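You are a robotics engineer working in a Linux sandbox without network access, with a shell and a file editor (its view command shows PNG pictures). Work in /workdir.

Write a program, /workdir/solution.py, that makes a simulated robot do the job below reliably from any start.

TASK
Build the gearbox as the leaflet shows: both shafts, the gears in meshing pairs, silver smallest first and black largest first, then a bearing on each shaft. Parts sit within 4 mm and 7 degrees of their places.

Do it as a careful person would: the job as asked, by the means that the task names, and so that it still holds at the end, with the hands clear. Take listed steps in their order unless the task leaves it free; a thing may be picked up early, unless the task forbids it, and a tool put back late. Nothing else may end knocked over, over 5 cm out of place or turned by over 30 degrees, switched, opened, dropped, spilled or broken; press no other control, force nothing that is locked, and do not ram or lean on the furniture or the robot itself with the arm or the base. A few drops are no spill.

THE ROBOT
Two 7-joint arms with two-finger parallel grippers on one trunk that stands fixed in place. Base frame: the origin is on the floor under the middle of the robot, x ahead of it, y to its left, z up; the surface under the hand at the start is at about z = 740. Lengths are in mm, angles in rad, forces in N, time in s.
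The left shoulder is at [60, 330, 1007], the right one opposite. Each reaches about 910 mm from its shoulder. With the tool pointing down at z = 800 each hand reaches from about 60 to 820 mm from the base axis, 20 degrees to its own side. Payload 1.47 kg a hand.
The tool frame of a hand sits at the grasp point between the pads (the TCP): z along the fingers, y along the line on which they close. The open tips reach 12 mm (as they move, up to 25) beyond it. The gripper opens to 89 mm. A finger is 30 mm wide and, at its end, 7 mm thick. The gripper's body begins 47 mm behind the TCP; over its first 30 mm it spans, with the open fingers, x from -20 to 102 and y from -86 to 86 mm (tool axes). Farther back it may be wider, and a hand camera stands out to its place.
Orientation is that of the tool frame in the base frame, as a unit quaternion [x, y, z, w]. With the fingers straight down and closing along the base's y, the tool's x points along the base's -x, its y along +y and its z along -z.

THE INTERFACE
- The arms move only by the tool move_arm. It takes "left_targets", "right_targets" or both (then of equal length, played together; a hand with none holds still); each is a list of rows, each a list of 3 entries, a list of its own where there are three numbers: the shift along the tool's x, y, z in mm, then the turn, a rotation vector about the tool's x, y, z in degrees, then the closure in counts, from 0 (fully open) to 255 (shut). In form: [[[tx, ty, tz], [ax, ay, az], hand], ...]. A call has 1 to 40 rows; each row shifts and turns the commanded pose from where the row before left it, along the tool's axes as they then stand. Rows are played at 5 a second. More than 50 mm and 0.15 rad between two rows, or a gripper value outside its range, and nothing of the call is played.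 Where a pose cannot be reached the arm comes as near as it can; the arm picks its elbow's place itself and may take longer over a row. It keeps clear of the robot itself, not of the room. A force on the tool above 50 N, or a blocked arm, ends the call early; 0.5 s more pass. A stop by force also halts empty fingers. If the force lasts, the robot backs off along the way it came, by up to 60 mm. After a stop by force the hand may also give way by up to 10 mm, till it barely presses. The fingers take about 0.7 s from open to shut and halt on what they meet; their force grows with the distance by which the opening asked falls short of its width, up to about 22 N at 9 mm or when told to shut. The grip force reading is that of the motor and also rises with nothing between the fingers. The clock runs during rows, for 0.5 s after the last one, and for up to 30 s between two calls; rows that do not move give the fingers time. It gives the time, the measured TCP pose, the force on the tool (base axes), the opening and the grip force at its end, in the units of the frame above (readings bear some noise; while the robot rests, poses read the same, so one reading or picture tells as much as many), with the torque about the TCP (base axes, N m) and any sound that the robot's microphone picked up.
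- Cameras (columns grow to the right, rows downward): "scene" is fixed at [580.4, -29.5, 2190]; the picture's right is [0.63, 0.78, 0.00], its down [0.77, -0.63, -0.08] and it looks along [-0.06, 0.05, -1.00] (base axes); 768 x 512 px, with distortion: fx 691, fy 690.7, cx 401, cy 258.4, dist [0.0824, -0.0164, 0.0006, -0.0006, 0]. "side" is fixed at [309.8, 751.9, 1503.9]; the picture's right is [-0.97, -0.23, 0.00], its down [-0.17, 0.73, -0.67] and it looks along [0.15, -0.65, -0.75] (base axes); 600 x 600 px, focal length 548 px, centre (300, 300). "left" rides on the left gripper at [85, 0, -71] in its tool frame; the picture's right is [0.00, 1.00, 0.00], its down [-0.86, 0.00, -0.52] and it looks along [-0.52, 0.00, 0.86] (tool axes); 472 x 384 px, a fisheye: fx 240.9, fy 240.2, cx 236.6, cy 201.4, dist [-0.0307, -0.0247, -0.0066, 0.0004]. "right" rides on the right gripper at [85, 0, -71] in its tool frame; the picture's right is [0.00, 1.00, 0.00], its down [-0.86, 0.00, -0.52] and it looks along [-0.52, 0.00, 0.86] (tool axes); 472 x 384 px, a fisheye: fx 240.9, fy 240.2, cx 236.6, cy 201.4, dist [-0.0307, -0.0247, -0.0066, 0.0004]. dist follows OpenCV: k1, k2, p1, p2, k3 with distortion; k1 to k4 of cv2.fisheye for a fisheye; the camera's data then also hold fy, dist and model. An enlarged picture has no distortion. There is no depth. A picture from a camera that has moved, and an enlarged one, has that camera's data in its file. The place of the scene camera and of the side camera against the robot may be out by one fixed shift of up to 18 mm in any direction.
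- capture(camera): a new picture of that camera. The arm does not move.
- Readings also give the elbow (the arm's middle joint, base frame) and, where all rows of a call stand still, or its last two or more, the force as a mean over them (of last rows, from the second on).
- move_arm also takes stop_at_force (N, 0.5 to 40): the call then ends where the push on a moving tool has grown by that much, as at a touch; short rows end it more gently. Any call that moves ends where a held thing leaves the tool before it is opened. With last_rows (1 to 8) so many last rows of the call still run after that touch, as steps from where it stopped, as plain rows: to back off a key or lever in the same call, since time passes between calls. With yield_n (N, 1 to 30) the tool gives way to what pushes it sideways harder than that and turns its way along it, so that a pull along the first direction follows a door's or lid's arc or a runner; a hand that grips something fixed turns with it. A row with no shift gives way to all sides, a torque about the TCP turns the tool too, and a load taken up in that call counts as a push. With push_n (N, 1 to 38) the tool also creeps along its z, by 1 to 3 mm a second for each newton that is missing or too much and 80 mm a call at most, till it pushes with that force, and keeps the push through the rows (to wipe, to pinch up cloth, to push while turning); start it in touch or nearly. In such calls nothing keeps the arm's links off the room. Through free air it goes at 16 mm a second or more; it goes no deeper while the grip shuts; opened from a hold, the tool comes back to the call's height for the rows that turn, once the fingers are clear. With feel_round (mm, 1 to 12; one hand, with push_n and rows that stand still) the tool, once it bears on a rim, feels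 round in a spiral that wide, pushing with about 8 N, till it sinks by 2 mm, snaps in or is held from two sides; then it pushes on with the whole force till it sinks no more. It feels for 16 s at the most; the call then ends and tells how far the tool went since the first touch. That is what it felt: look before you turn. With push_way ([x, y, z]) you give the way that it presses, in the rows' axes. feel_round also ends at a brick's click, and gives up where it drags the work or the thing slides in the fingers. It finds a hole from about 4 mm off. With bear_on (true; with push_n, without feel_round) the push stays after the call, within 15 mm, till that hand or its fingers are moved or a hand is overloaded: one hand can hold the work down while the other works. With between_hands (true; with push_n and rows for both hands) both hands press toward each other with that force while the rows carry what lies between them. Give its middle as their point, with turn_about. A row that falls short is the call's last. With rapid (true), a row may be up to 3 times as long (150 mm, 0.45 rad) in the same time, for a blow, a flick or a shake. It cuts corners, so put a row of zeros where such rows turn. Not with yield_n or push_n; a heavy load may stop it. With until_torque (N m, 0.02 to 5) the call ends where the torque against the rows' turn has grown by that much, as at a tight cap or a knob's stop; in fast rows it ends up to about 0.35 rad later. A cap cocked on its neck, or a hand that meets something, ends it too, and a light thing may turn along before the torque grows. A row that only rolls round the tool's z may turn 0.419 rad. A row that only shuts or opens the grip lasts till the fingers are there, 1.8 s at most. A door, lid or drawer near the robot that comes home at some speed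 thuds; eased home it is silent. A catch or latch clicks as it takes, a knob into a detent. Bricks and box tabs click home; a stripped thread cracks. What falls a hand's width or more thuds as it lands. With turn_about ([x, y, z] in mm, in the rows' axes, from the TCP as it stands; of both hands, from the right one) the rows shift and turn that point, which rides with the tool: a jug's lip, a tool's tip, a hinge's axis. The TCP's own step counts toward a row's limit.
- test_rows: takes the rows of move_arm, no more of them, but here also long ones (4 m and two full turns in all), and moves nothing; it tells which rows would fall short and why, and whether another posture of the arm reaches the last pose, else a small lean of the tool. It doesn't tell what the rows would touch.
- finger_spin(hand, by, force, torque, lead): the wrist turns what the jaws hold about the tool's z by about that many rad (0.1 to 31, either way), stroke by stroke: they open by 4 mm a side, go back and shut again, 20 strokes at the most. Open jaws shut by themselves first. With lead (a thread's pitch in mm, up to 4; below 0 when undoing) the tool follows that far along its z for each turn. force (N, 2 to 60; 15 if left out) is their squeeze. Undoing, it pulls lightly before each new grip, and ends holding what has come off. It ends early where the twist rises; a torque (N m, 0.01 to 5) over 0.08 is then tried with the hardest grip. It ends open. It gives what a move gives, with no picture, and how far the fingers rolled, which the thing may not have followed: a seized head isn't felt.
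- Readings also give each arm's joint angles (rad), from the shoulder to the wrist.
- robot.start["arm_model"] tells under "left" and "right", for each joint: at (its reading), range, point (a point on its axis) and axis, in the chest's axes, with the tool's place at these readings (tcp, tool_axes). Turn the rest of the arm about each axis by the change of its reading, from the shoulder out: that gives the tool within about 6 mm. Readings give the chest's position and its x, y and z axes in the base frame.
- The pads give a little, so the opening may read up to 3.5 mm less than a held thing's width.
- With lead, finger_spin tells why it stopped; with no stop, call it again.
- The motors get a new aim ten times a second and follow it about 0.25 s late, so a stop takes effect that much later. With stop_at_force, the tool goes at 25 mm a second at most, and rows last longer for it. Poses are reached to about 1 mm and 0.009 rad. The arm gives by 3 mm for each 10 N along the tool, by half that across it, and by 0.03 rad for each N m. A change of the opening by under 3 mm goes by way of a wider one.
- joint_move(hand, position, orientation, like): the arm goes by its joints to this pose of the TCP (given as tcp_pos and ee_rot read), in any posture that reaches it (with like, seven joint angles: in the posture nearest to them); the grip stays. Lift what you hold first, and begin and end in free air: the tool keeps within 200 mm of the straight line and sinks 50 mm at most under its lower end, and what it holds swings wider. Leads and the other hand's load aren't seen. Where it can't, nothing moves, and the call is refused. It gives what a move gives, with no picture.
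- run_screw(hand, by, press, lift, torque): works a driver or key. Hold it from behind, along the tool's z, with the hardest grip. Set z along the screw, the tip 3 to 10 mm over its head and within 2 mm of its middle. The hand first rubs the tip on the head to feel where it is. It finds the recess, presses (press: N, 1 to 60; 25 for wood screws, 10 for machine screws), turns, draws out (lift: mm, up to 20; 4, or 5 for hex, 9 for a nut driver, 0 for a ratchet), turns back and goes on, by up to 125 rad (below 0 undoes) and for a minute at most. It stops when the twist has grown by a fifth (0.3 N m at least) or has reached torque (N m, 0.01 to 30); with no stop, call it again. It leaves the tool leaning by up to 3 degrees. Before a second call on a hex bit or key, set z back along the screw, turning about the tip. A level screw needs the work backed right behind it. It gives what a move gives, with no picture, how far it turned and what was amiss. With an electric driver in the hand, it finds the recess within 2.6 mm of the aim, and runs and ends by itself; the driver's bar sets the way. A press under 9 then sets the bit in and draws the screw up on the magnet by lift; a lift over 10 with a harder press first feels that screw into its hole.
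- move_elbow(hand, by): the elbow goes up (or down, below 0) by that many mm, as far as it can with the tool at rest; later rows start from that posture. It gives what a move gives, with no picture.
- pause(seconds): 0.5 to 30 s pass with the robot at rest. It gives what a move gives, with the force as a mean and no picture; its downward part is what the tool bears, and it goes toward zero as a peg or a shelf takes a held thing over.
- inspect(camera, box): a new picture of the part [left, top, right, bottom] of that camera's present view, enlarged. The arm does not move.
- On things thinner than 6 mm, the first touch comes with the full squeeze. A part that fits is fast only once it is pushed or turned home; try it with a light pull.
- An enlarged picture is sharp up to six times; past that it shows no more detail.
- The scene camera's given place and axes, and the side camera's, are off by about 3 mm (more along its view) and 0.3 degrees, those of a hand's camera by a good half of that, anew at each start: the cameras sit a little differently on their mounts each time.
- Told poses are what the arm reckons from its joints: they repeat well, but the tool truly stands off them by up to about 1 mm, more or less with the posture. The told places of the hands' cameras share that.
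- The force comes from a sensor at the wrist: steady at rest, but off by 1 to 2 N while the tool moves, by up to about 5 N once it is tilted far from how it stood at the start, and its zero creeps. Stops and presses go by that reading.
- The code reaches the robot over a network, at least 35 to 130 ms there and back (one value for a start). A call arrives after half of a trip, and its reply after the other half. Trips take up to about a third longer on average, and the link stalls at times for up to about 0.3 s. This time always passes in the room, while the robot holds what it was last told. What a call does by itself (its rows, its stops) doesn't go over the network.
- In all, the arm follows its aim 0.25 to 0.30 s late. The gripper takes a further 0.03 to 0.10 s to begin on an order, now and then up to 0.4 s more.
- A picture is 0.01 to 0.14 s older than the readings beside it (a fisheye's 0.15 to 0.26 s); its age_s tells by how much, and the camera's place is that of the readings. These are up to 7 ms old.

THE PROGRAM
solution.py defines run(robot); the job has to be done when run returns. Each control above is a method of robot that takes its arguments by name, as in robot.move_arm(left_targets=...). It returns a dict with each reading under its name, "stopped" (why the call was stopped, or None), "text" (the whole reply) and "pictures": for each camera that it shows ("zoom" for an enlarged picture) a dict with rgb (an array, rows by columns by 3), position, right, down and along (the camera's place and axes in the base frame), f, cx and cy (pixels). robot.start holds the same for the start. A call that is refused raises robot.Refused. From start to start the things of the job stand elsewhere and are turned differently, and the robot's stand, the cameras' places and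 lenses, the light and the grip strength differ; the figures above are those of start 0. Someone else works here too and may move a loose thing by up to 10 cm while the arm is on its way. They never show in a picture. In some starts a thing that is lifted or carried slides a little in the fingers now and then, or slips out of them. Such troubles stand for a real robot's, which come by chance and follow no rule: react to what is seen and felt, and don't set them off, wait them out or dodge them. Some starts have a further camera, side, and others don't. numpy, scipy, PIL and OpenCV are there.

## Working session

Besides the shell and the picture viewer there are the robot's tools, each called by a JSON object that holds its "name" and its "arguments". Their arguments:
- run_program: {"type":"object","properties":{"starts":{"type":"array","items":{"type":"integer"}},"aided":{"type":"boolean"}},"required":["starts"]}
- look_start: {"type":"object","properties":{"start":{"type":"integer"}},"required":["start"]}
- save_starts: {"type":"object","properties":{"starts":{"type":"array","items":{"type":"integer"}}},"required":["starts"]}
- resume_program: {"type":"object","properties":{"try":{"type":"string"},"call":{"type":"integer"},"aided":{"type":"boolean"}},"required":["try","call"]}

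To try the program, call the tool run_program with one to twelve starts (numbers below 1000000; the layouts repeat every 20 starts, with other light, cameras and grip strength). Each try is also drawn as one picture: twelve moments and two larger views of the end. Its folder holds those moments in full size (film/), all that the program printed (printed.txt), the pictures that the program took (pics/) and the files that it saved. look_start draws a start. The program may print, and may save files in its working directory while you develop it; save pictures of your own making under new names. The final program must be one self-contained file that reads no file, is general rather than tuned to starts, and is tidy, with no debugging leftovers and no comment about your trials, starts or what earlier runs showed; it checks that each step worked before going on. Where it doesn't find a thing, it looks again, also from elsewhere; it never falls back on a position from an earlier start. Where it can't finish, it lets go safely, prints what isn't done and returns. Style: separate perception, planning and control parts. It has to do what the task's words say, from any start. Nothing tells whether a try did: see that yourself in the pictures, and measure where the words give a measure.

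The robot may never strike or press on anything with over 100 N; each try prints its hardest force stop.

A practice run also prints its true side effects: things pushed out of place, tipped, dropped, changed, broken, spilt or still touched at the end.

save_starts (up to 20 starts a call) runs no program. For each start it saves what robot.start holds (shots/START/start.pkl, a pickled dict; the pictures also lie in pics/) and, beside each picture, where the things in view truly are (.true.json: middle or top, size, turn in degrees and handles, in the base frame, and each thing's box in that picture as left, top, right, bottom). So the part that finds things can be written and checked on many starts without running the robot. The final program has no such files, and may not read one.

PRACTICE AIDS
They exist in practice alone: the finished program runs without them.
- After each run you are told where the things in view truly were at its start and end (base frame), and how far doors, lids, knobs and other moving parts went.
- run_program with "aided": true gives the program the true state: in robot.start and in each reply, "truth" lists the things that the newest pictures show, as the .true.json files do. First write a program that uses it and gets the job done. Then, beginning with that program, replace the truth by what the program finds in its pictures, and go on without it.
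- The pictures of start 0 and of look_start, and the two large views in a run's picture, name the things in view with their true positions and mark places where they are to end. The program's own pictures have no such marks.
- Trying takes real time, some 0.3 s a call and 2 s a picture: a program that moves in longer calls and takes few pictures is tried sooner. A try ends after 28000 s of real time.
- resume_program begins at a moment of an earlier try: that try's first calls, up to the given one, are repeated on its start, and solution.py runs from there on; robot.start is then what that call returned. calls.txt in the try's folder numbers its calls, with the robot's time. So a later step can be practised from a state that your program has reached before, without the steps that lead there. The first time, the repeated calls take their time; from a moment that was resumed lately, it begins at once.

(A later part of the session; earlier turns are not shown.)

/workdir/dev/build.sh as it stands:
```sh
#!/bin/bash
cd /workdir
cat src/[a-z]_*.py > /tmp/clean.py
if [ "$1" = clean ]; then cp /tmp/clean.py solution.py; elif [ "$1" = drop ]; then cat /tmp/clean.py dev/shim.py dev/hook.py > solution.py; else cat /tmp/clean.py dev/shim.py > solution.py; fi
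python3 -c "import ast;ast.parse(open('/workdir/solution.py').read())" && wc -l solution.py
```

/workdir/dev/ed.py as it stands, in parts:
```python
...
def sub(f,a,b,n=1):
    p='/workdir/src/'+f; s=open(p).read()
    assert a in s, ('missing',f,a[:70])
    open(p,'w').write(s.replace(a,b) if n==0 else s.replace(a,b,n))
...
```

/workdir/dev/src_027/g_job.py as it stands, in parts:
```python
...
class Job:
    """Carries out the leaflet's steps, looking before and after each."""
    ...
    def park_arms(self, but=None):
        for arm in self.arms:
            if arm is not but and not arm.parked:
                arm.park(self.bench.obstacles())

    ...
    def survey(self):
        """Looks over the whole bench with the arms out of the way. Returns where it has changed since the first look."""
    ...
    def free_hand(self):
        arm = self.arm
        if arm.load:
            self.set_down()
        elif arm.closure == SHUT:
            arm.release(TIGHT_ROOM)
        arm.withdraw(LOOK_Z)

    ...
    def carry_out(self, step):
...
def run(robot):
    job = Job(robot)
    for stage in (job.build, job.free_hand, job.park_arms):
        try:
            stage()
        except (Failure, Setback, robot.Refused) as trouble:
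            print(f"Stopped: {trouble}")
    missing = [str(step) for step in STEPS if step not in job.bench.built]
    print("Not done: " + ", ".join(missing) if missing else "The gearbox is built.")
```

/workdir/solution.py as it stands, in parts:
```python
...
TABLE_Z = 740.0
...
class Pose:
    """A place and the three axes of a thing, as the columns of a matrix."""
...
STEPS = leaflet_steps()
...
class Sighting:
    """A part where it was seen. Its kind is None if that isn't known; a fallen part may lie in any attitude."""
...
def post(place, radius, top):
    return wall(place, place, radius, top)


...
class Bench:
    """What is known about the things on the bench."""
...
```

```bash
cd /workdir; for s in 17 10 8; do echo == $s; cat runs/026_start$s/printed.txt | head -30; grep -n "DROP" runs/026_start$s/log.txt; wc -l runs/026_start$s/calls.txt; done; head -20 runs/026_start10/calls.txt
```

```text
== 17
small silver gear on the main seat: the fingers closed to 0 mm, not on the small silver gear
large silver gear on the main seat: the large silver gear slipped out of the fingers
largest silver gear on the main seat: the largest silver gear slipped out of the fingers
largest silver gear on the main seat: the fingers have no room at the largest silver gear
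largest silver gear on the main seat: the fingers have no room at the largest silver gear
largest silver gear on the main seat: the fingers have no room at the largest silver gear
largest silver gear on the main seat: the fingers have no room at the largest silver gear
largest silver gear on the main seat: the fingers have no room at the largest silver gear
Stopped: the largest silver gear is nowhere to be found where the fingers can take it
Not done: largest silver gear on the main seat, smallest black gear on the lay seat, ball bearing on the main seat, ball bearing on the lay seat
67:  DROP lay shaft lift row 0 of 4 <[ 528.14 -257.61  848.28] tilt 0.0 yaw -91.5>
252:  DROP large silver gear travel row 5 of 11 <[467.72  58.09 902.21] tilt 0.0 yaw 83.7>
369:  DROP largest silver gear aside row 0 of 1 <[451.55  -5.1  905.1 ] tilt 0.1 yaw 89.7>
853 runs/026_start17/calls.txt
== 10
main shaft on the main seat: the main shaft slipped out of the fingers
lay shaft on the lay seat: the lay shaft slipped out of the fingers
lay shaft on the lay seat: the fingers have no room at the lay shaft
lay shaft on the lay seat: the fingers have no room at the lay shaft
lay shaft on the lay seat: the fingers have no room at the lay shaft
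lay shaft on the lay seat: the fingers have no room at the lay shaft
lay shaft on the lay seat: the fingers have no room at the lay shaft
Stopped: the lay shaft is nowhere to be found where the fingers can take it
Not done: lay shaft on the lay seat, smallest silver gear on the main seat, largest black gear on the lay seat, small silver gear on the main seat, large black gear on the lay seat, large silver gear on the main seat, small black gear on the lay seat, largest silver gear on the main seat, smallest black gear on the lay seat, ball bearing on the main seat, ball bearing on the lay seat
37:  DROP main shaft aside row 0 of 1 <[402.11 -70.44 907.8 ] tilt 0.2 yaw -138.6>
187:  DROP lay shaft aside row 0 of 1 <[410.61 -47.04 905.1 ] tilt 0.9 yaw 43.3>
702 runs/026_start10/calls.txt
== 8
lay shaft on the lay seat: the lay shaft slipped out of the fingers
lay shaft on the lay seat: the lay shaft does not sit in its place
largest black gear on the lay seat: the largest black gear slipped out of the fingers
largest silver gear on the main seat: the largest silver gear slipped out of the fingers
ball bearing on the lay seat: the ball bearing slipped out of the fingers
Stopped: the ball bearing is nowhere to be found where the fingers can take it
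Not done: ball bearing on the lay seat
80:  DROP lay shaft aside row 0 of 1 <[ 425.81 -214.31  905.1 ] tilt 1.3 yaw -89.1>
187:  DROP largest black gear aside row 0 of 1 <[ 439.92 -245.9   905.1 ] tilt 0.2 yaw -97.0>
376:  DROP largest silver gear travel row 7 of 22 <[466.24 -79.65 833.76] tilt 0.1 yaw -10.4>
502:  DROP ball bearing travel row 14 of 19 <[ 424.55 -234.75  905.  ] tilt 0.3 yaw -93.3>
766 runs/026_start8/calls.txt
1 0.1 s test_rows
2 4.3 s move_arm
3 5.5 s joint_move
4 5.5 s test_rows
5 8.8 s move_arm
6 10.5 s joint_move
7 10.6 s capture
8 10.7 s inspect
9 10.7 s inspect
10 10.8 s inspect
11 10.9 s inspect
12 11.0 s inspect
13 11.0 s inspect
14 11.1 s inspect
15 11.2 s inspect
16 14.0 s test_rows
17 18.6 s move_arm
18 18.7 s capture
19 18.9 s test_rows
20 22.5 s move_arm
```

```bash
cd /workdir; python3 - <<'E'
exec(open('dev/ed.py').read())
sub('g_job.py',"        except (Failure, Setback, robot.Refused) as trouble:\n            print(f\"Stopped: {trouble}\")","        except Exception as trouble:\n            print(f\"Stopped: {trouble}\")")
E
cat > dev/from.py <<'E'

# ---- practice: resumed runs with parts already fitted ----
_obst = Bench.obstacles
def _obst2(b, but=None):
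    return _obst(b, but) if b.case else [post([0.0, 0.0], 0.0, TABLE_Z)]
Bench.obstacles = _obst2
def run(robot):
    robot.start.setdefault('pictures', {})
    for s in ('left', 'right'): robot.start['pictures'][s] = robot.capture(camera=s)['pictures'][s]
    j = Job(robot)
    j.bench.built = {s: Pose(np.zeros(3)) for s in STEPS[:FROM]}
    j.step = STEPS[FROM]
    j.survey()
    j.bench.loose.append(Sighting(STEPS[FROM].kind, Pose(np.array(HINT, float)), 1.0))
    for s in STEPS[FROM:UPTO]: j.carry_out(s)
    j.free_hand(); j.park_arms()
    print('done')
E
for s in 17 10 8; do tail -2 runs/026_start$s/calls.txt; done
dev/build.sh && (echo "HINT=(431,6,792); FROM=8; UPTO=9"; cat dev/from.py) >> solution.py
```

```text
852 1584.6 s move_arm
853 1585.8 s joint_move
701 1690.5 s move_arm
702 1691.3 s joint_move
765 1279.0 s move_arm
766 1280.0 s joint_move
2149 solution.py
```

{"name": "resume_program", "arguments": {"try": "026_start17", "call": 853}}

```text
start 17: the program ran to its end; ended at 1843 s after 108 calls; force stops 0; side effects: none; picture: runs/027_start17/film.png
truly, at the start (base frame, mm): crankcase half middle [464.0, 33.0, 768.0], turned -90.0 degrees; main shaft middle [528.0, 337.0, 805.0], turned -90.0 degrees; smallest silver gear middle [424.0, 433.0, 747.0], turned 152.0 degrees; small silver gear middle [431.0, 304.0, 756.0], turned -109.0 degrees; large silver gear middle [475.0, 211.0, 756.0], turned 94.0 degrees; largest silver gear middle [316.0, 335.0, 756.0], turned -105.0 degrees; ball bearing middle [573.0, 49.0, 745.0], turned 2.0 degrees; lay shaft middle [528.0, -257.0, 800.0], turned -90.0 degrees; largest black gear middle [328.0, 99.0, 747.0], turned -48.0 degrees; large black gear middle [443.0, -234.0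, 756.0], turned -107.0 degrees; small black gear middle [400.0, -352.0, 747.0], turned 149.0 degrees; smallest black gear middle [519.0, -338.0, 747.0], turned -156.0 degrees; ball bearing middle [598.0, -168.0, 745.0], turned -105.0 degrees; main shaft board middle [440.0, 295.0, 755.0], turned -90.0 degrees; lay shaft board middle [440.0, -215.0, 755.0], turned -90.0 degrees; oily cotton waste middle [717.0, -234.0, 756.0]
truly, at the end (base frame, mm): crankcase half middle [464.0, 32.0, 768.0], turned -90.0 degrees; main shaft middle [464.0, 10.0, 810.0], turned -87.0 degrees; smallest silver gear middle [465.0, 11.0, 786.0], turned 140.0 degrees; small silver gear middle [464.0, 10.0, 800.0], turned -16.0 degrees; large silver gear middle [464.0, 11.0, 814.0], turned 139.0 degrees; largest silver gear middle [464.0, 10.0, 828.0], turned 46.0 degrees; ball bearing middle [573.0, 49.0, 745.0], turned 2.0 degrees; lay shaft middle [464.0, -30.0, 805.0], turned -88.0 degrees; largest black gear middle [464.0, -30.0, 786.0], turned -134.0 degrees; large black gear middle [464.0, -30.0, 800.0], turned -147.0 degrees; small black gear middle [464.0, -30.0, 814.0], turned 148.0 degrees; smallest black gear middle [519.0, -338.0, 747.0], turned -156.0 degrees; ball bearing middle [598.0, -168.0, 745.0], turned -105.0 degrees; fallen leaf middle [305.0, 542.0, 742.0], turned -125.0 degrees; fallen leaf middle [370.0, 630.0, 742.0], turned 153.0 degrees
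truly, parts that move: choke knob slides from 0 (shut) to 13 (open) mm: 0 at the start, 0 to 0 on the way, 0 at the end
largest silver gear on the main seat: the largest silver gear slipped out of the fingers
largest silver gear on the main seat: the fingers closed to 0 mm, not on the largest silver gear
done
```

```bash
cd /workdir; grep -v "^  play" runs/027_start17/log.txt | cut -c1-260 | head -70; dev/build.sh && (echo "HINT=(385,-62,792); FROM=1; UPTO=2"; cat dev/from.py) >> solution.py
```

```text
  look_wide v001
  look_wide v002
  look_wide v003
  calibrate_camera <[ 2.58 -2.38  1.1 ] tilt 0.0 yaw 0.0><[464.78   9.91 776.  ] tilt 0.0 yaw -90.0>
  find_changes []
  parts_on [<ball bearing [ 597.13 -168.22  745.  ] tilt 0.0 yaw 153.1 sc 0.99>, <ball bearing [573.96  47.36 745.  ] tilt 0.0 yaw -175.8 sc 0.99>, <smallest black gear [ 517.02 -336.61  747.  ] tilt 0.0 yaw 124.0 sc 0.68>, <None [214.   7. 759.] tilt 0.0 yaw 
  survey case <[464.78   9.91 776.  ] tilt 0.0 yaw -90.0> leaflet <[667.26 166.76 740.  ] tilt 0.0 yaw -3.5> shift [-2.47 -0.53  0.41]
  look_at v004
  parts_on [<largest silver gear [431.51   6.06 792.33] tilt 31.6 yaw 136.2 sc 0.34>]
  look_at v005
  look_at v006
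  look_at v007
  look_at v008
  search_closely largest silver gear at [431.51   6.06 792.33] -> <largest silver gear [431.68   6.06 792.29] tilt 31.5 yaw -170.3 sc 0.40>  of [<largest silver gear [431.68   6.06 792.29] tilt 31.5 yaw -170.3 sc 0.40>, <largest silver gear [436.84 -14.57 760.
  find <largest silver gear [431.68   6.06 792.29] tilt 31.5 yaw -170.3 sc 0.40>
  choose 14 options, best 120.1, took 120.1
  approach [<[417.42   6.18 821.77] tilt 0.0 yaw 179.5>, <largest silver gear [431.68   6.06 792.29] tilt 31.5 yaw -170.3 sc 0.40>] w 45+16
  !! play Lost('the largest silver gear slipped out of the fingers')
  !! pick Lost('the largest silver gear slipped out of the fingers')
  look_wide v009
  find_case_again <[464.75   9.77 776.  ] tilt 0.0 yaw -90.0>
  look_at v010
  see_fitted <largest silver gear [464.11   8.39 840.32] tilt 0.3 yaw -174.0 sc 0.10>
  check FAILED
  look_at v011
  parts_on [<largest silver gear [432.09   7.79 792.05] tilt 31.0 yaw -136.7 sc 0.52>]
  look_at v012
  look_at v013
  look_at v014
  look_at v015
  search_closely largest silver gear at [432.09   7.79 792.05] -> <largest silver gear [432.45   8.28 792.04] tilt 30.9 yaw 127.7 sc 0.62>  of [<largest silver gear [432.45   8.28 792.04] tilt 30.9 yaw 127.7 sc 0.62>, <largest silver gear [462.99  66.77 800.8 
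  find <largest silver gear [432.45   8.28 792.04] tilt 30.9 yaw 127.7 sc 0.62>
  choose 12 options, best 119.7, took 121.4
  approach [<[422.06   8.58 822.98] tilt 5.7 yaw -1.6>, <largest silver gear [432.45   8.28 792.04] tilt 30.9 yaw 127.7 sc 0.62>] w 45+16
  !! pick Setback('the fingers closed to 0 mm, not on the largest silver gear')
  look_at v016
  parts_on [<largest silver gear [431.9    5.18 792.05] tilt 31.0 yaw 122.5 sc 0.36>]
  look_at v017
  look_at v018
  look_at v019
  look_at v020
  search_closely largest silver gear at [431.9    5.19 792.06] -> <largest silver gear [431.84   4.95 792.21] tilt 31.0 yaw 178.8 sc 0.59>  of [<largest silver gear [431.84   4.95 792.21] tilt 31.0 yaw 178.8 sc 0.59>, <largest silver gear [414.03 -75.48 786.53
  find <largest silver gear [431.84   4.95 792.21] tilt 31.0 yaw 178.8 sc 0.59>
  choose 14 options, best 131.7, took 132.1
  approach [<[417.72   5.03 821.65] tilt 0.1 yaw 179.7>, <largest silver gear [431.84   4.95 792.21] tilt 31.0 yaw 178.8 sc 0.59>] w 45+16
  pick <[-13.72  -0.    30.55] tilt 31.3 yaw 0.8>
  look_at v021
  see_held <largest silver gear [464.03   9.52 885.91] tilt 0.2 yaw 84.7 sc 0.26>
  measure_held <[-13.72  -0.    30.55] tilt 31.3 yaw 0.8>
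  look_wide v022
  find_case_again <[464.62  10.02 776.  ] tilt 0.0 yaw -90.0>
  look_at v023
  see_fitted <largest silver gear [464.75  10.13 828.37] tilt 0.4 yaw 95.2 sc 0.58>
  check OK largest silver gear on the main seat <[464.75  10.13 828.37] tilt 0.4 yaw 95.2> off [0.12 0.11 0.37] cpu 118 mem 311
  unwind t1843 <[ 200.5  631.  1030. ] tilt 0.0 yaw 90.0> j -0.4 -0.6 -0.6 2.3 -0.3 1.4 0.8 el 1272 time: 1843.3 left_tcp_pos: [200.5, 631.0, 1030.0] left_ee_rot: [0.706, 0.708, 0.0, 0.0] left_ft_forc
2149 solution.py
```

{"name": "resume_program", "arguments": {"try": "026_start10", "call": 702}}

```text
start 10: the program ran to its end; ended at 2005 s after 128 calls; force stops 0; side effects: none; picture: runs/028_start10/film.png
truly, at the start (base frame, mm): crankcase half middle [362.0, -87.0, 768.0], turned 33.0 degrees; main shaft middle [478.0, 187.0, 805.0], turned -90.0 degrees; smallest silver gear middle [326.0, 216.0, 756.0], turned 41.0 degrees; small silver gear middle [235.0, 129.0, 747.0], turned -11.0 degrees; large silver gear middle [446.0, 245.0, 750.0], turned -153.0 degrees; largest silver gear middle [469.0, 109.0, 756.0], turned -82.0 degrees; ball bearing middle [549.0, 15.0, 745.0], turned -127.0 degrees; lay shaft middle [478.0, -407.0, 800.0], turned -90.0 degrees; largest black gear middle [306.0, -391.0, 756.0], turned 76.0 degrees; large black gear middle [325.0, -542.0, 747.0], turned 109.0 degrees; small black gear middle [400.0, -270.0, 753.0], turned 129.0 degrees; smallest black gear middle [310.0, -309.0, 756.0], turned 43.0 degrees; ball bearing middle [562.0, -275.0, 745.0], turned -40.0 degrees; gearbox leaflet middle [693.0, 26.0, 873.0], turned -90.0 degrees; main shaft board middle [390.0, 145.0, 755.0], turned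 -90.0 degrees; lay shaft board middle [390.0, -365.0, 755.0], turned -90.0 degrees
truly, at the end (base frame, mm): crankcase half middle [362.0, -87.0, 768.0], turned 33.0 degrees; main shaft middle [381.0, -75.0, 810.0], turned -64.0 degrees; smallest silver gear middle [326.0, 216.0, 756.0], turned 41.0 degrees; small silver gear middle [235.0, 129.0, 747.0], turned -11.0 degrees; large silver gear middle [446.0, 245.0, 750.0], turned -153.0 degrees; largest silver gear middle [469.0, 109.0, 756.0], turned -81.0 degrees; ball bearing middle [549.0, 15.0, 745.0], turned -127.0 degrees; lay shaft middle [414.0, -54.0, 805.0], turned 99.0 degrees; largest black gear middle [306.0, -391.0, 756.0], turned 76.0 degrees; large black gear middle [325.0, -542.0, 747.0], turned 109.0 degrees; small black gear middle [399.0, -270.0, 753.0], turned 132.0 degrees; smallest black gear middle [310.0, -309.0, 756.0], turned 43.0 degrees; ball bearing middle [562.0, -275.0, 745.0], turned -40.0 degrees; fallen leaf middle [320.0, 480.0, 742.0], turned 153.0 degrees; fallen leaf middle [255.0, 392.0, 742.0], turned -125.0 degrees; lay shaft board middle [390.0, -365.0, 755.0], turned -90.0 degrees
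truly, parts that move: choke knob slides from 0 (shut) to 13 (open) mm: 0 at the start, 0 to 0 on the way, 0 at the end; idle screw turns from 0 (shut) to 540 (open) degrees: 180 at the start, 180 to 180 on the way, 180 at the end; throttle lever turns from 0 (shut) to 75 (open) degrees: -0 at the start, -0 to -0 on the way, -0 at the end
lay shaft on the lay seat: the lay shaft has to be laid down and gripped anew
lay shaft on the lay seat: the lay shaft slipped out of the fingers
done
```

```bash
cd /workdir; grep -v "^  play" runs/028_start10/log.txt | cut -c1-230 | head -70; dev/build.sh && (echo "HINT=(449,-262,792); FROM=11; UPTO=12"; cat dev/from.py) >> solution.py
```

```text
  look_wide v001
  look_wide v002
  look_wide v003
  calibrate_camera <[-1.4   0.6   2.28] tilt 0.1 yaw 0.0><[380.7  -75.54 776.  ] tilt 0.0 yaw 32.6>
  find_changes []
  parts_on [<ball bearing [ 557.42 -272.29  754.  ] tilt 0.0 yaw 156.7 sc 0.99>, <ball bearing [544.89  14.8  754.  ] tilt 0.0 yaw -179.3 sc 0.97>, <smallest silver gear [329.29 216.22 747.  ] tilt 0.0 yaw -152.9 sc 0.89>, <small 
  survey case <[380.7  -75.54 776.  ] tilt 0.0 yaw 32.6> leaflet <[598.  26. 740.] tilt 0.0 yaw -0.5> shift [-6.45 -4.34 -1.78]
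  look_at v004
  parts_on []
  examine nothing at <lay shaft [385. -62. 792.] tilt 0.0 yaw 0.0 sc 1.00>
  look_at v005
  look_at v006
  look_at v007
  look_at v008
  parts_on []
  look_at v009
  look_at v010
  look_at v011
  look_at v012
  search_closely lay shaft at [397.56 -64.78 791.  ] -> <lay shaft [396.05 -57.33 785.64] tilt 75.3 yaw 7.4 sc 0.48>  of [<lay shaft [396.05 -57.33 785.64] tilt 75.3 yaw 7.4 sc 0.48>, <lay shaft [416.09 -49.63 771.8 ] tilt 44.1 ya
  find <lay shaft [396.05 -57.33 785.64] tilt 75.3 yaw 7.4 sc 0.48>
  choose 13 options, best 175.7, took 175.8
  approach [<[338.38 -74.18 824.13] tilt 0.3 yaw -163.7>, <lay shaft [396.05 -57.33 785.64] tilt 75.3 yaw 7.4 sc 0.48>] w 12+16
  pick <[-59.62  -0.    38.13] tilt 75.2 yaw -172.6>
  look_at v013
  set_down done
  look_at v014
  parts_on []
  examine nothing at <lay shaft [350.7  114.46 751.  ] tilt 0.0 yaw 0.0 sc 1.00>
  look_at v015
  look_at v016
  look_at v017
  look_at v018
  parts_on [<smallest silver gear [326.41 215.87 756.  ] tilt 0.0 yaw -97.5 sc 0.82>, <small silver gear [235.43 128.47 747.  ] tilt 0.0 yaw -78.1 sc 0.75>, <largest silver gear [469.39 109.01 756.  ] tilt 0.0 yaw -179.5 sc 0.75>,
  look_at v019
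  look_at v020
  look_at v021
  look_at v022
  search_closely lay shaft at [350.7  114.46 780.  ] -> <lay shaft [379.41 118.69 758.97] tilt 87.3 yaw -103.0 sc 0.51>  of [<lay shaft [379.41 118.69 758.97] tilt 87.3 yaw -103.0 sc 0.51>, <lay shaft [288.96  81.7  718.78] tilt 4
  find <lay shaft [379.41 118.69 758.97] tilt 87.3 yaw -103.0 sc 0.51>
  choose 102 options, best 52.7, took 52.7
  approach [<[333.95 103.58 778.87] tilt 45.7 yaw 18.4>, <lay shaft [379.41 118.69 758.97] tilt 87.3 yaw -103.0 sc 0.51>] w 12+16
  !! play Lost('the lay shaft slipped out of the fingers')
  !! pick Lost('the lay shaft slipped out of the fingers')
  look_at v023
  parts_on [<None [255.8 125.7 753. ] tilt 0.0 yaw 0.0 sc 0.19>]
  examine nothing at <lay shaft [334.4 103.5 747. ] tilt 0.0 yaw 0.0 sc 1.00>
  look_at v024
  look_at v025
  look_at v026
  look_at v027
  parts_on [<largest silver gear [468.42 108.5  756.  ] tilt 0.0 yaw 163.9 sc 0.84>, <smallest silver gear [325.91 215.21 756.  ] tilt 0.0 yaw -42.5 sc 0.81>, <large silver gear [445.55 243.83 750.17] tilt 15.3 yaw -95.1 sc 0.74>,
  look_at v028
  look_at v029
  look_at v030
  look_at v031
  search_closely lay shaft at [334.4 103.5 776. ] -> <lay shaft [380.15 117.87 758.81] tilt 87.5 yaw -75.9 sc 0.55>  of [<lay shaft [380.15 117.87 758.81] tilt 87.5 yaw -75.9 sc 0.55>, <lay shaft [388.44 116.47 734.04] tilt 79.4 y
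  find <lay shaft [380.15 117.87 758.81] tilt 87.5 yaw -75.9 sc 0.55>
  choose 104 options, best 52.7, took 52.7
  approach [<[334.48 102.68 778.76] tilt 46.1 yaw 18.4>, <lay shaft [380.15 117.87 758.81] tilt 87.5 yaw -75.9 sc 0.55>] w 12+16
  pick <[19.21 -0.   48.08] tilt 46.6 yaw 40.3>
  look_at v032
  see_held <lay shaft [414.66 -54.78 857.53] tilt 0.1 yaw 23.6 sc 0.31>
  measure_held <[19.59 -0.07 48.55] tilt 46.5 yaw -0.9>
  look_wide v033
  find_case_again <[380.9  -75.01 776.  ] tilt 0.0 yaw 32.6>
  look_at v034
  see_fitted <lay shaft [415.22 -53.35 778.63] tilt 0.8 yaw 30.9 sc 0.49>
  check OK lay shaft on the lay seat <[415.22 -53.35 778.63] tilt 0.8 yaw 30.9> off [0.61 0.13 2.63] cpu 330 mem 310
  unwind t2005 <[ 199.5  629.2 1030.7] tilt 0.0 yaw 30.0> j -0.9 -0.5 -0.2 2.3 -0.1 1.3 -0.5 el 1287 time: 2005.0 left_tcp_pos: [199.5, 629.2, 1030.7] left_ee_rot: [0.966, 0.259, -0.001, -0.001] left_f
2149 solution.py
```

{"name": "resume_program", "arguments": {"try": "026_start8", "call": 766}}

```text
start 8: the program crashed; ended at 1961 s after 394 calls; force stops 0; side effects: none; picture: runs/029_start8/film.png
truly, at the start (base frame, mm): crankcase half middle [436.0, -174.0, 768.0], turned -100.0 degrees; main shaft middle [528.0, 137.0, 805.0], turned -90.0 degrees; smallest silver gear middle [293.0, -20.0, 747.0], turned -29.0 degrees; small silver gear middle [419.0, 2.0, 753.0], turned -115.0 degrees; large silver gear middle [339.0, 266.0, 747.0], turned 90.0 degrees; largest silver gear middle [498.0, 13.0, 756.0], turned -156.0 degrees; ball bearing middle [566.0, 5.0, 751.0], turned 145.0 degrees; lay shaft middle [528.0, -457.0, 800.0], turned -90.0 degrees; largest black gear middle [417.0, -596.0, 747.0], turned 56.0 degrees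; large black gear middle [385.0, -491.0, 756.0], turned 52.0 degrees; small black gear middle [473.0, -467.0, 756.0], turned 93.0 degrees; smallest black gear middle [305.0, -541.0, 747.0], turned -158.0 degrees; ball bearing middle [581.0, -497.0, 750.0], turned -20.0 degrees; main shaft board middle [440.0, 95.0, 755.0], turned -90.0 degrees; lay shaft board middle [440.0, -415.0, 755.0], turned -90.0 degrees; gearbox leaflet middle [752.0, -32.0, 873.0], turned -85.0 degrees
truly, at the end (base frame, mm): crankcase half middle [436.0, -174.0, 768.0], turned -100.0 degrees; main shaft middle [432.0, -196.0, 810.0], turned -31.0 degrees; smallest silver gear middle [432.0, -196.0, 786.0], turned -86.0 degrees; small silver gear middle [432.0, -195.0, 800.0], turned -111.0 degrees; large silver gear middle [432.0, -195.0, 814.0], turned 32.0 degrees; largest silver gear middle [432.0, -196.0, 828.0], turned 47.0 degrees; ball bearing middle [432.0, -196.0, 840.0], turned 128.0 degrees; lay shaft middle [425.0, -235.0, 805.0], turned 141.0 degrees; largest black gear middle [425.0, -235.0, 786.0], turned 107.0 degrees; large black gear middle [425.0, -235.0, 800.0], turned -130.0 degrees; small black gear middle [425.0, -235.0, 814.0], turned 140.0 degrees; smallest black gear middle [425.0, -235.0, 828.0], turned 11.0 degrees; ball bearing middle [449.0, -262.0, 791.0], turned -156.0 degrees; sweet wrapper middle [583.0, 259.0, 740.0], its own corners [[561.0, 256.0, 740.0], [599.0, 245.0, 740.0], [605.0, 262.0, 740.0], [566.0, 274.0, 740.0]], 100% lying open; pebble middle [562.0, 247.0, 742.0], turned -40.0 degrees; main shaft board middle [440.0, 95.0, 755.0], turned -90.0 degrees
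truly, parts that move: choke knob slides from 0 (shut) to 13 (open) mm: 0 at the start, 0 to 0 on the way, 0 at the end
ball bearing on the lay seat: the fingers closed to 12 mm, not on the ball bearing
ball bearing on the lay seat: the fingers closed to 12 mm, not on the ball bearing
ball bearing on the lay seat: the fingers closed to 12 mm, not on the ball bearing
ball bearing on the lay seat: the fingers closed to 12 mm, not on the ball bearing
ball bearing on the lay seat: the fingers closed to 12 mm, not on the ball bearing
Traceback (most recent call last):
  File "solution.py", line 2165, in run
    for s in STEPS[FROM:UPTO]: j.carry_out(s)
                               ~~~~~~~~~~~^^^
  File "solution.py", line 2067, in carry_out
    self.fetch_and_fit(step)
    ~~~~~~~~~~~~~~~~~~^^^^^^
  File "solution.py", line 2047, in fetch_and_fit
    part, view = self.find(step.kind)
                 ~~~~~~~~~^^^^^^^^^^^
  File "solution.py", line 2105, in g
    try: r = f(*a, **k)
             ~^^^^^^^^^
  File "solution.py", line 1857, in find
    raise Failure(f"the {kind.name} is nowhere to be found where the fingers can take it")
<run_path>.Failure: the ball bearing is nowhere to be found where the fingers can take it
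```

```bash
cd /workdir; grep -n "" runs/029_start8/log.txt | grep -v "look_at v" | cut -c1-250 | sed -n 1,90p
```

```text
1:  play r t1287 n15 <[ 428.24 -190.59  930.  ] tilt 0.0 yaw -105.0> err [-0.24  0.49 -0.4 ]/0.0 j -0.9 -0.5 1.1 2.3 0.5 1.1 1.8 el 1271 F [ 0. -1.  0.] op 88.4 
2:  look_wide v001
3:  play r t1291 n15 <[ 428.24 -190.59  930.  ] tilt 0.0 yaw -15.0> err [-0.34  0.29 -1.1 ]/0.1 j -0.6 -0.3 0.9 2.4 0.3 1.0 0.4 el 1295 F [ 0. -1.  1.] op 88.4 
4:  look_wide v002
5:  play r t1295 n15 <[ 428.24 -190.59  930.  ] tilt 0.0 yaw 75.0> err [ 0.46 -0.21  0.2 ]/0.3 j -0.3 -0.3 0.6 2.4 0.2 1.0 -1.1 el 1301 F [ 0. -1.  0.] op 88.4 
6:  look_wide v003
7:  calibrate_camera <[1.66 0.24 0.66] tilt 0.0 yaw 0.0><[ 431.73 -196.07  776.  ] tilt 0.0 yaw -100.5>
8:  find_changes []
9:  parts_on [<None [ 229. -150.  759.] tilt 0.0 yaw 0.0 sc 0.28>, <None [546. 595. 759.] tilt 0.0 yaw 0.0 sc 0.22>, <None [ 527. -458.  759.] tilt 0.0 yaw 0.0 sc 0.21>, <None [591. 240. 759.] tilt 0.0 yaw 0.0 sc 0.21>, <None [482. 620. 759.] tilt 0.
10:  survey case <[ 431.73 -196.07  776.  ] tilt 0.0 yaw -100.5> leaflet <[656.94 -45.45 740.  ] tilt 0.0 yaw 5.5> shift [ 7.24 14.17  6.31]
11:  play r t1304 n5 <[ 449. -262.  912.] tilt 0.0 yaw 75.0> err [-0.9 -0.2 -0.3]/0.3 j -0.4 -0.2 0.5 2.4 0.1 0.9 -1.2 el 1303 F [ 0. -1.  1.] op 88.4 
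13:  parts_on []
14:  examine nothing at <ball bearing [ 449. -262.  792.] tilt 0.0 yaw 0.0 sc 1.00>
15:  play r t1307 n6 <[ 449. -262. 1010.] tilt 0.0 yaw 75.0> err [0.5 0.5 0.5]/0.3 j -0.4 -0.3 0.5 2.2 0.2 1.2 -1.3 el 1300 F [ 0. -0.  0.] op 88.4 
20:  parts_on []
21:  play r t1312 n15 <[ 471.57 -227.39  915.  ] tilt 0.0 yaw -15.0> err [ 0.43 -0.21  0.  ]/0.3 j -0.5 -0.1 0.8 2.3 0.1 0.9 0.4 el 1301 F [ 0. -1.  1.] op 88.4 
23:  play r t1316 n15 <[ 416.45 -259.21  915.  ] tilt 0.0 yaw -105.0> err [-0.05 -0.39 -0.5 ]/0.4 j -0.8 -0.5 0.9 2.5 0.4 1.0 1.7 el 1282 F [ 0. -1.  0.] op 88.4 
25:  play r t1322 n26 <[ 439.75 -172.27  915.  ] tilt 0.0 yaw 75.0> err [-0.55  0.27 -0.9 ]/0.2 j -0.2 -0.2 0.6 2.3 0.1 0.9 -1.0 el 1303 F [ 0. -1.  0.] op 88.4 
27:  play r t1326 n13 <[ 389.13 -193.24  915.  ] tilt 0.0 yaw 150.0> err [0.17 0.34 0.7 ]/0.1 j -0.0 -0.3 0.4 2.5 0.2 0.9 -2.4 el 1299 F [ 0. -1.  1.] op 88.4 
29:  search_closely ball bearing at [ 428.1  -215.74  791.  ] -> <ball bearing [ 431.61 -195.92  848.79] tilt 89.0 yaw -179.2 sc 0.39>  of [<ball bearing [ 431.33 -195.91  839.53] tilt 0.6 yaw -103.9 sc 0.62>, <ball bearing [ 385.96 -172.51  791.28] 
30:  find <ball bearing [ 431.61 -195.92  848.79] tilt 89.0 yaw -179.2 sc 0.39>
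31:  choose 318 options, best 91.9, took 91.9
32:  play r t1348 n36 <[ 431.72 -195.58  937.19] tilt 0.2 yaw -106.8> err [ 0.58 -0.32  1.71]/0.4 j -0.9 -0.6 1.1 2.3 0.6 1.2 1.7 el 1262 F [ 0. -1.  0.] op 48.4 
33:  approach [<[ 431.64 -195.83  872.19] tilt 0.2 yaw -106.8>, <ball bearing [ 431.61 -195.92  848.79] tilt 89.0 yaw -179.2 sc 0.39>] w 32+16
34:  play r t1352 n18 <[ 431.64 -195.83  872.19] tilt 0.2 yaw -106.8> err [-0.34 -0.27 -0.19]/0.2 j -1.1 -0.5 1.4 2.4 0.6 0.9 1.7 el 1268 F [ 0. -1.  0.] op 48.4 
35:  play r t1353 n1 <[ 431.64 -195.83  872.19] tilt 0.2 yaw -106.8> err [-0.34 -0.37 -0.19]/0.2 j -1.1 -0.5 1.4 2.4 0.6 0.9 1.7 el 1268 F [ 1. -1.  0.] op 11.6 
36:  !! pick Setback('the fingers closed to 12 mm, not on the ball bearing')
37:  play r t1354 n1 <[ 431.64 -195.83  872.19] tilt 0.2 yaw -106.8> err [-0.34 -0.27 -0.19]/0.2 j -1.1 -0.5 1.4 2.4 0.6 0.9 1.7 el 1268 F [ 0. -1.  0.] op 20.0 
38:  play r t1356 n5 <[ 431.67 -195.73  905.  ] tilt 0.2 yaw -106.8> err [-0.27  0.03 -0.8 ]/0.2 j -1.0 -0.6 1.2 2.4 0.6 1.1 1.7 el 1265 F [ 0. -1.  0.] op 20.0 
39:  play r t1358 n5 <[ 431.61 -195.92  968.79] tilt 0.0 yaw -105.0> err [ 0.19 -0.38  0.01]/0.5 j -0.9 -0.6 1.1 2.3 0.6 1.2 1.7 el 1262 F [ 0. -1.  0.] op 88.8 
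41:  parts_on []
42:  examine nothing at <ball bearing [ 431.61 -195.92  848.79] tilt 89.0 yaw -179.2 sc 0.39>
43:  play r t1362 n15 <[ 431.61 -195.92 1010.  ] tilt 0.0 yaw -15.0> err [ 0.19  0.02 -0.3 ]/0.3 j -0.6 -0.4 0.8 2.2 0.3 1.3 0.4 el 1291 F [ 0. -1.  0.] op 88.8 
48:  parts_on []
49:  play r t1367 n6 <[ 471.57 -227.39  915.  ] tilt 0.0 yaw -15.0> err [-0.47  0.29 -0.2 ]/0.3 j -0.7 -0.1 0.9 2.3 0.1 0.9 0.4 el 1302 F [ 0. -1.  0.] op 88.8 
51:  play r t1371 n15 <[ 416.45 -259.21  915.  ] tilt 0.0 yaw -105.0> err [ 0.25 -0.59 -0.2 ]/0.4 j -0.8 -0.5 1.0 2.5 0.5 1.0 1.6 el 1276 F [ 0. -1.  1.] op 88.8 
53:  play r t1377 n26 <[ 439.75 -172.27  915.  ] tilt 0.0 yaw 75.0> err [ 0.05  0.27 -0.3 ]/0.3 j -0.3 -0.2 0.7 2.3 0.1 0.9 -1.0 el 1303 F [ 0. -1.  0.] op 88.8 
55:  play r t1380 n13 <[ 389.13 -193.24  915.  ] tilt 0.0 yaw 150.0> err [ 0.37 -0.46 -0.5 ]/0.4 j -0.1 -0.4 0.4 2.5 0.2 0.9 -2.4 el 1298 F [ 0. -1.  1.] op 88.8 
57:  search_closely ball bearing at [ 428.1  -215.74  791.  ] -> <ball bearing [ 432.14 -196.04  848.04] tilt 88.4 yaw -141.6 sc 0.46>  of [<ball bearing [ 432.14 -196.04  848.04] tilt 88.4 yaw -141.6 sc 0.46>, <ball bearing [ 384.82 -172.91  788.64]
58:  find <ball bearing [ 432.14 -196.04  848.04] tilt 88.4 yaw -141.6 sc 0.46>
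59:  choose 242 options, best 156.9, took 156.9
60:  play r t1397 n10 <[ 380.41 -171.81  922.03] tilt 45.7 yaw 154.9> err [-0.41  0.01  0.77]/0.2 j -0.2 -0.8 1.0 2.9 -0.1 0.5 -1.8 el 1221 F [-0. -1.  0.] op 45.2 
61:  approach [<[ 422.51 -191.53  876.6 ] tilt 45.7 yaw 154.9>, <ball bearing [ 432.14 -196.04  848.04] tilt 88.4 yaw -141.6 sc 0.46>] w 29+16
62:  play r t1402 n18 <[ 422.51 -191.53  876.6 ] tilt 45.7 yaw 154.9> err [ 0.49  0.23 -0.5 ]/0.2 j -0.6 -0.7 1.3 2.9 -0.2 0.2 -1.8 el 1235 F [-0. -1.  0.] op 45.2 
63:  play r t1403 n1 <[ 422.51 -191.53  876.6 ] tilt 45.7 yaw 154.9> err [ 0.49  0.23 -0.4 ]/0.3 j -0.6 -0.7 1.3 2.9 -0.2 0.2 -1.8 el 1235 F [-0. -2.  0.] op 11.6 
64:  !! pick Setback('the fingers closed to 12 mm, not on the ball bearing')
65:  play r t1404 n1 <[ 422.51 -191.53  876.6 ] tilt 45.7 yaw 154.9> err [ 0.49  0.23 -0.4 ]/0.3 j -0.6 -0.7 1.3 2.9 -0.2 0.2 -1.8 el 1235 F [-0. -1.  0.] op 20.0 
66:  play r t1405 n5 <[ 406.32 -183.95  905.  ] tilt 45.7 yaw 154.9> err [ 0.18  0.45 -1.4 ]/0.3 j -0.4 -0.8 1.1 2.9 -0.2 0.3 -1.8 el 1233 F [-0. -1.  0.] op 20.0 
67:  play r t1408 n11 <[ 432.14 -196.04  968.04] tilt 0.0 yaw 165.0> err [-0.04 -0.36  0.76]/0.3 j -0.1 -0.3 0.4 2.3 0.1 1.1 -2.6 el 1302 F [ 0. -1.  0.] op 88.8 
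69:  parts_on []
70:  examine nothing at <ball bearing [ 432.14 -196.04  848.04] tilt 88.4 yaw -141.6 sc 0.46>
71:  play r t1414 n15 <[ 432.14 -196.04 1010.  ] tilt 0.0 yaw 75.0> err [-0.44  0.74 -0.7 ]/0.4 j -0.3 -0.3 0.6 2.2 0.2 1.2 -1.1 el 1298 F [ 0. -1.  1.] op 88.8 
76:  parts_on []
77:  play r t1420 n15 <[ 471.57 -227.39  915.  ] tilt 0.0 yaw -15.0> err [ 0.13 -1.11  0.4 ]/0.2 j -0.6 -0.1 0.8 2.3 0.1 0.9 0.4 el 1302 F [ 0. -1.  1.] op 88.8 
79:  play r t1424 n15 <[ 416.45 -259.21  915.  ] tilt 0.0 yaw -105.0> err [ 0.35  0.41 -0.6 ]/0.6 j -0.8 -0.5 0.9 2.5 0.5 1.0 1.6 el 1279 F [ 1. -1.  1.] op 88.8 
81:  play r t1430 n26 <[ 439.75 -172.27  915.  ] tilt 0.0 yaw 75.0> err [-0.95  0.47 -0.5 ]/0.6 j -0.2 -0.2 0.6 2.3 0.1 0.9 -1.0 el 1303 F [ 0. -1.  0.] op 88.8 
83:  play r t1434 n13 <[ 389.13 -193.24  915.  ] tilt 0.0 yaw 150.0> err [ 0.37 -0.26  0.  ]/0.5 j -0.1 -0.4 0.4 2.5 0.2 0.9 -2.4 el 1299 F [ 1. -1.  0.] op 88.8 
85:  search_closely ball bearing at [ 428.1  -215.74  791.  ] -> <ball bearing [ 431.73 -196.14  848.67] tilt 88.3 yaw -163.2 sc 0.38>  of [<ball bearing [ 431.55 -195.63  839.46] tilt 1.5 yaw -103.2 sc 0.66>, <ball bearing [ 384.51 -171.81  787.56] 
86:  find <ball bearing [ 431.73 -196.14  848.67] tilt 88.3 yaw -163.2 sc 0.38>
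87:  choose 316 options, best 105.1, took 106.3
88:  play r t1448 n13 <[ 431.77 -196.    937.08] tilt 0.1 yaw 73.6> err [ 0.13 -0.6   0.02]/0.6 j -0.3 -0.3 0.6 2.3 0.2 1.0 -1.1 el 1301 F [ 1. -1.  0.] op 48.8 
89:  approach [<[ 431.74 -196.11  872.08] tilt 0.1 yaw 73.6>, <ball bearing [ 431.73 -196.14  848.67] tilt 88.3 yaw -163.2 sc 0.38>] w 32+16
90:  play r t1453 n18 <[ 431.74 -196.11  872.08] tilt 0.1 yaw 73.6> err [ 0.16  0.41 -0.98]/0.6 j -0.3 -0.1 0.7 2.5 0.1 0.8 -1.0 el 1302 F [ 0. -1.  1.] op 48.8 
91:  play r t1454 n1 <[ 431.74 -196.11  872.08] tilt 0.1 yaw 73.6> err [ 0.26  0.41 -0.78]/0.6 j -0.3 -0.1 0.6 2.5 0.1 0.8 -1.0 el 1302 F [ 1. -1.  0.] op 11.6 
92:  !! pick Setback('the fingers closed to 12 mm, not on the ball bearing')
93:  play r t1455 n1 <[ 431.74 -196.11  872.08] tilt 0.1 yaw 73.6> err [ 0.26  0.41 -0.88]/0.6 j -0.3 -0.1 0.6 2.5 0.1 0.8 -1.0 el 1302 F [ 1. -1.  1.] op 20.0 
94:  play r t1456 n5 <[ 431.75 -196.07  905.  ] tilt 0.1 yaw 73.6> err [ 0.35  0.17 -0.3 ]/0.5 j -0.3 -0.2 0.6 2.4 0.1 0.9 -1.1 el 1303 F [ 0. -1.  0.] op 20.0 
95:  play r t1461 n16 <[ 431.73 -196.14  968.67] tilt 0.0 yaw -15.0> err [-0.13  1.24 -0.37]/0.7 j -0.6 -0.4 0.8 2.3 0.3 1.1 0.4 el 1293 F [ 0. -1.  0.] op 88.8 
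97:  parts_on []
98:  examine nothing at <ball bearing [ 431.73 -196.14  848.67] tilt 88.3 yaw -163.2 sc 0.38>
99:  play r t1465 n15 <[ 431.73 -196.14 1010.  ] tilt 0.0 yaw 75.0> err [-0.03 -0.16  0.4 ]/0.4 j -0.3 -0.3 0.5 2.2 0.2 1.2 -1.1 el 1299 F [ 0. -1.  0.] op 88.8 
104:  parts_on []
105:  play r t1472 n15 <[ 471.57 -227.39  915.  ] tilt 0.0 yaw -15.0> err [ 0.53 -0.41  0.  ]/0.4 j -0.6 -0.1 0.8 2.3 0.1 0.9 0.4 el 1301 F [ 0. -0.  1.] op 88.8 
107:  play r t1476 n15 <[ 416.45 -259.21  915.  ] tilt 0.0 yaw -105.0> err [ 0.25 -0.59  0.3 ]/0.6 j -0.7 -0.4 0.9 2.5 0.4 1.0 1.7 el 1286 F [ 1. -1.  0.] op 88.8 
109:  play r t1482 n26 <[ 439.75 -172.27  915.  ] tilt 0.0 yaw 75.0> err [-0.05  0.67 -0.5 ]/0.5 j -0.2 -0.2 0.6 2.3 0.1 0.9 -1.0 el 1303 F [ 1. -1.  0.] op 88.8 
111:  play r t1485 n13 <[ 389.13 -193.24  915.  ] tilt 0.0 yaw 150.0> err [-0.23 -0.66  0.  ]/0.4 j 0.0 -0.3 0.4 2.5 0.2 0.9 -2.4 el 1299 F [ 1. -0.  0.] op 88.8 
113:  search_closely ball bearing at [ 428.1  -215.74  791.  ] -> <ball bearing [ 432.33 -196.12  848.61] tilt 89.3 yaw 86.8 sc 0.47>  of [<ball bearing [ 432.33 -196.12  848.61] tilt 89.3 yaw 86.8 sc 0.47>, <ball bearing [ 385.75 -173.03  789.68] ti
114:  find <ball bearing [ 432.33 -196.12  848.61] tilt 89.3 yaw 86.8 sc 0.47>
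115:  choose 274 options, best 108.1, took 108.1
116:  play r t1499 n5 <[ 432.21 -196.06  937.02] tilt 0.1 yaw 155.1> err [-0.11  0.16  0.28]/0.4 j -0.0 -0.2 0.3 2.4 0.1 1.0 -2.4 el 1303 F [ 0. -0.  0.] op 39.6 
117:  approach [<[ 432.29 -196.1   872.02] tilt 0.1 yaw 155.1>, <ball bearing [ 432.33 -196.12  848.61] tilt 89.3 yaw 86.8 sc 0.47>] w 32+8
118:  play r t1503 n18 <[ 432.29 -196.1   872.02] tilt 0.1 yaw 155.1> err [-0.09  0.1  -1.12]/0.3 j -0.0 -0.1 0.4 2.5 0.1 0.8 -2.4 el 1304 F [ 1. -0.  1.] op 39.6 
119:  play r t1504 n1 <[ 432.29 -196.1   872.02] tilt 0.1 yaw 155.1> err [ 0.11  0.3  -0.82]/0.4 j -0.0 -0.1 0.4 2.5 0.1 0.8 -2.4 el 1304 F [ 1. -0.  1.] op 11.6 
120:  !! pick Setback('the fingers closed to 12 mm, not on the ball bearing')
121:  play r t1506 n1 <[ 432.29 -196.1   872.02] tilt 0.1 yaw 155.1> err [ 0.11  0.3  -0.82]/0.4 j -0.0 -0.1 0.4 2.5 0.1 0.8 -2.4 el 1304 F [ 1. -0.  1.] op 20.0 
122:  play r t1507 n5 <[ 432.26 -196.09  905.  ] tilt 0.1 yaw 155.1> err [-0.26 -0.01 -1.  ]/0.4 j -0.0 -0.2 0.3 2.4 0.1 0.9 -2.4 el 1304 F [ 0. -0.  0.] op 20.0 
123:  play r t1511 n14 <[ 432.33 -196.12  968.61] tilt 0.0 yaw 75.0> err [-0.13  0.52  0.69]/0.6 j -0.2 -0.3 0.5 2.3 0.1 1.1 -1.1 el 1301 F [ 1. -1.  0.] op 88.8 
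125:  parts_on []
126:  examine nothing at <ball bearing [ 432.33 -196.12  848.61] tilt 89.3 yaw 86.8 sc 0.47>
127:  play r t1513 n4 <[ 432.33 -196.12 1010.  ] tilt 0.0 yaw 75.0> err [-0.03 -0.18 -0.1 ]/0.6 j -0.2 -0.3 0.5 2.2 0.1 1.2 -1.1 el 1300 F [ 0. -0.  0.] op 88.8 
```

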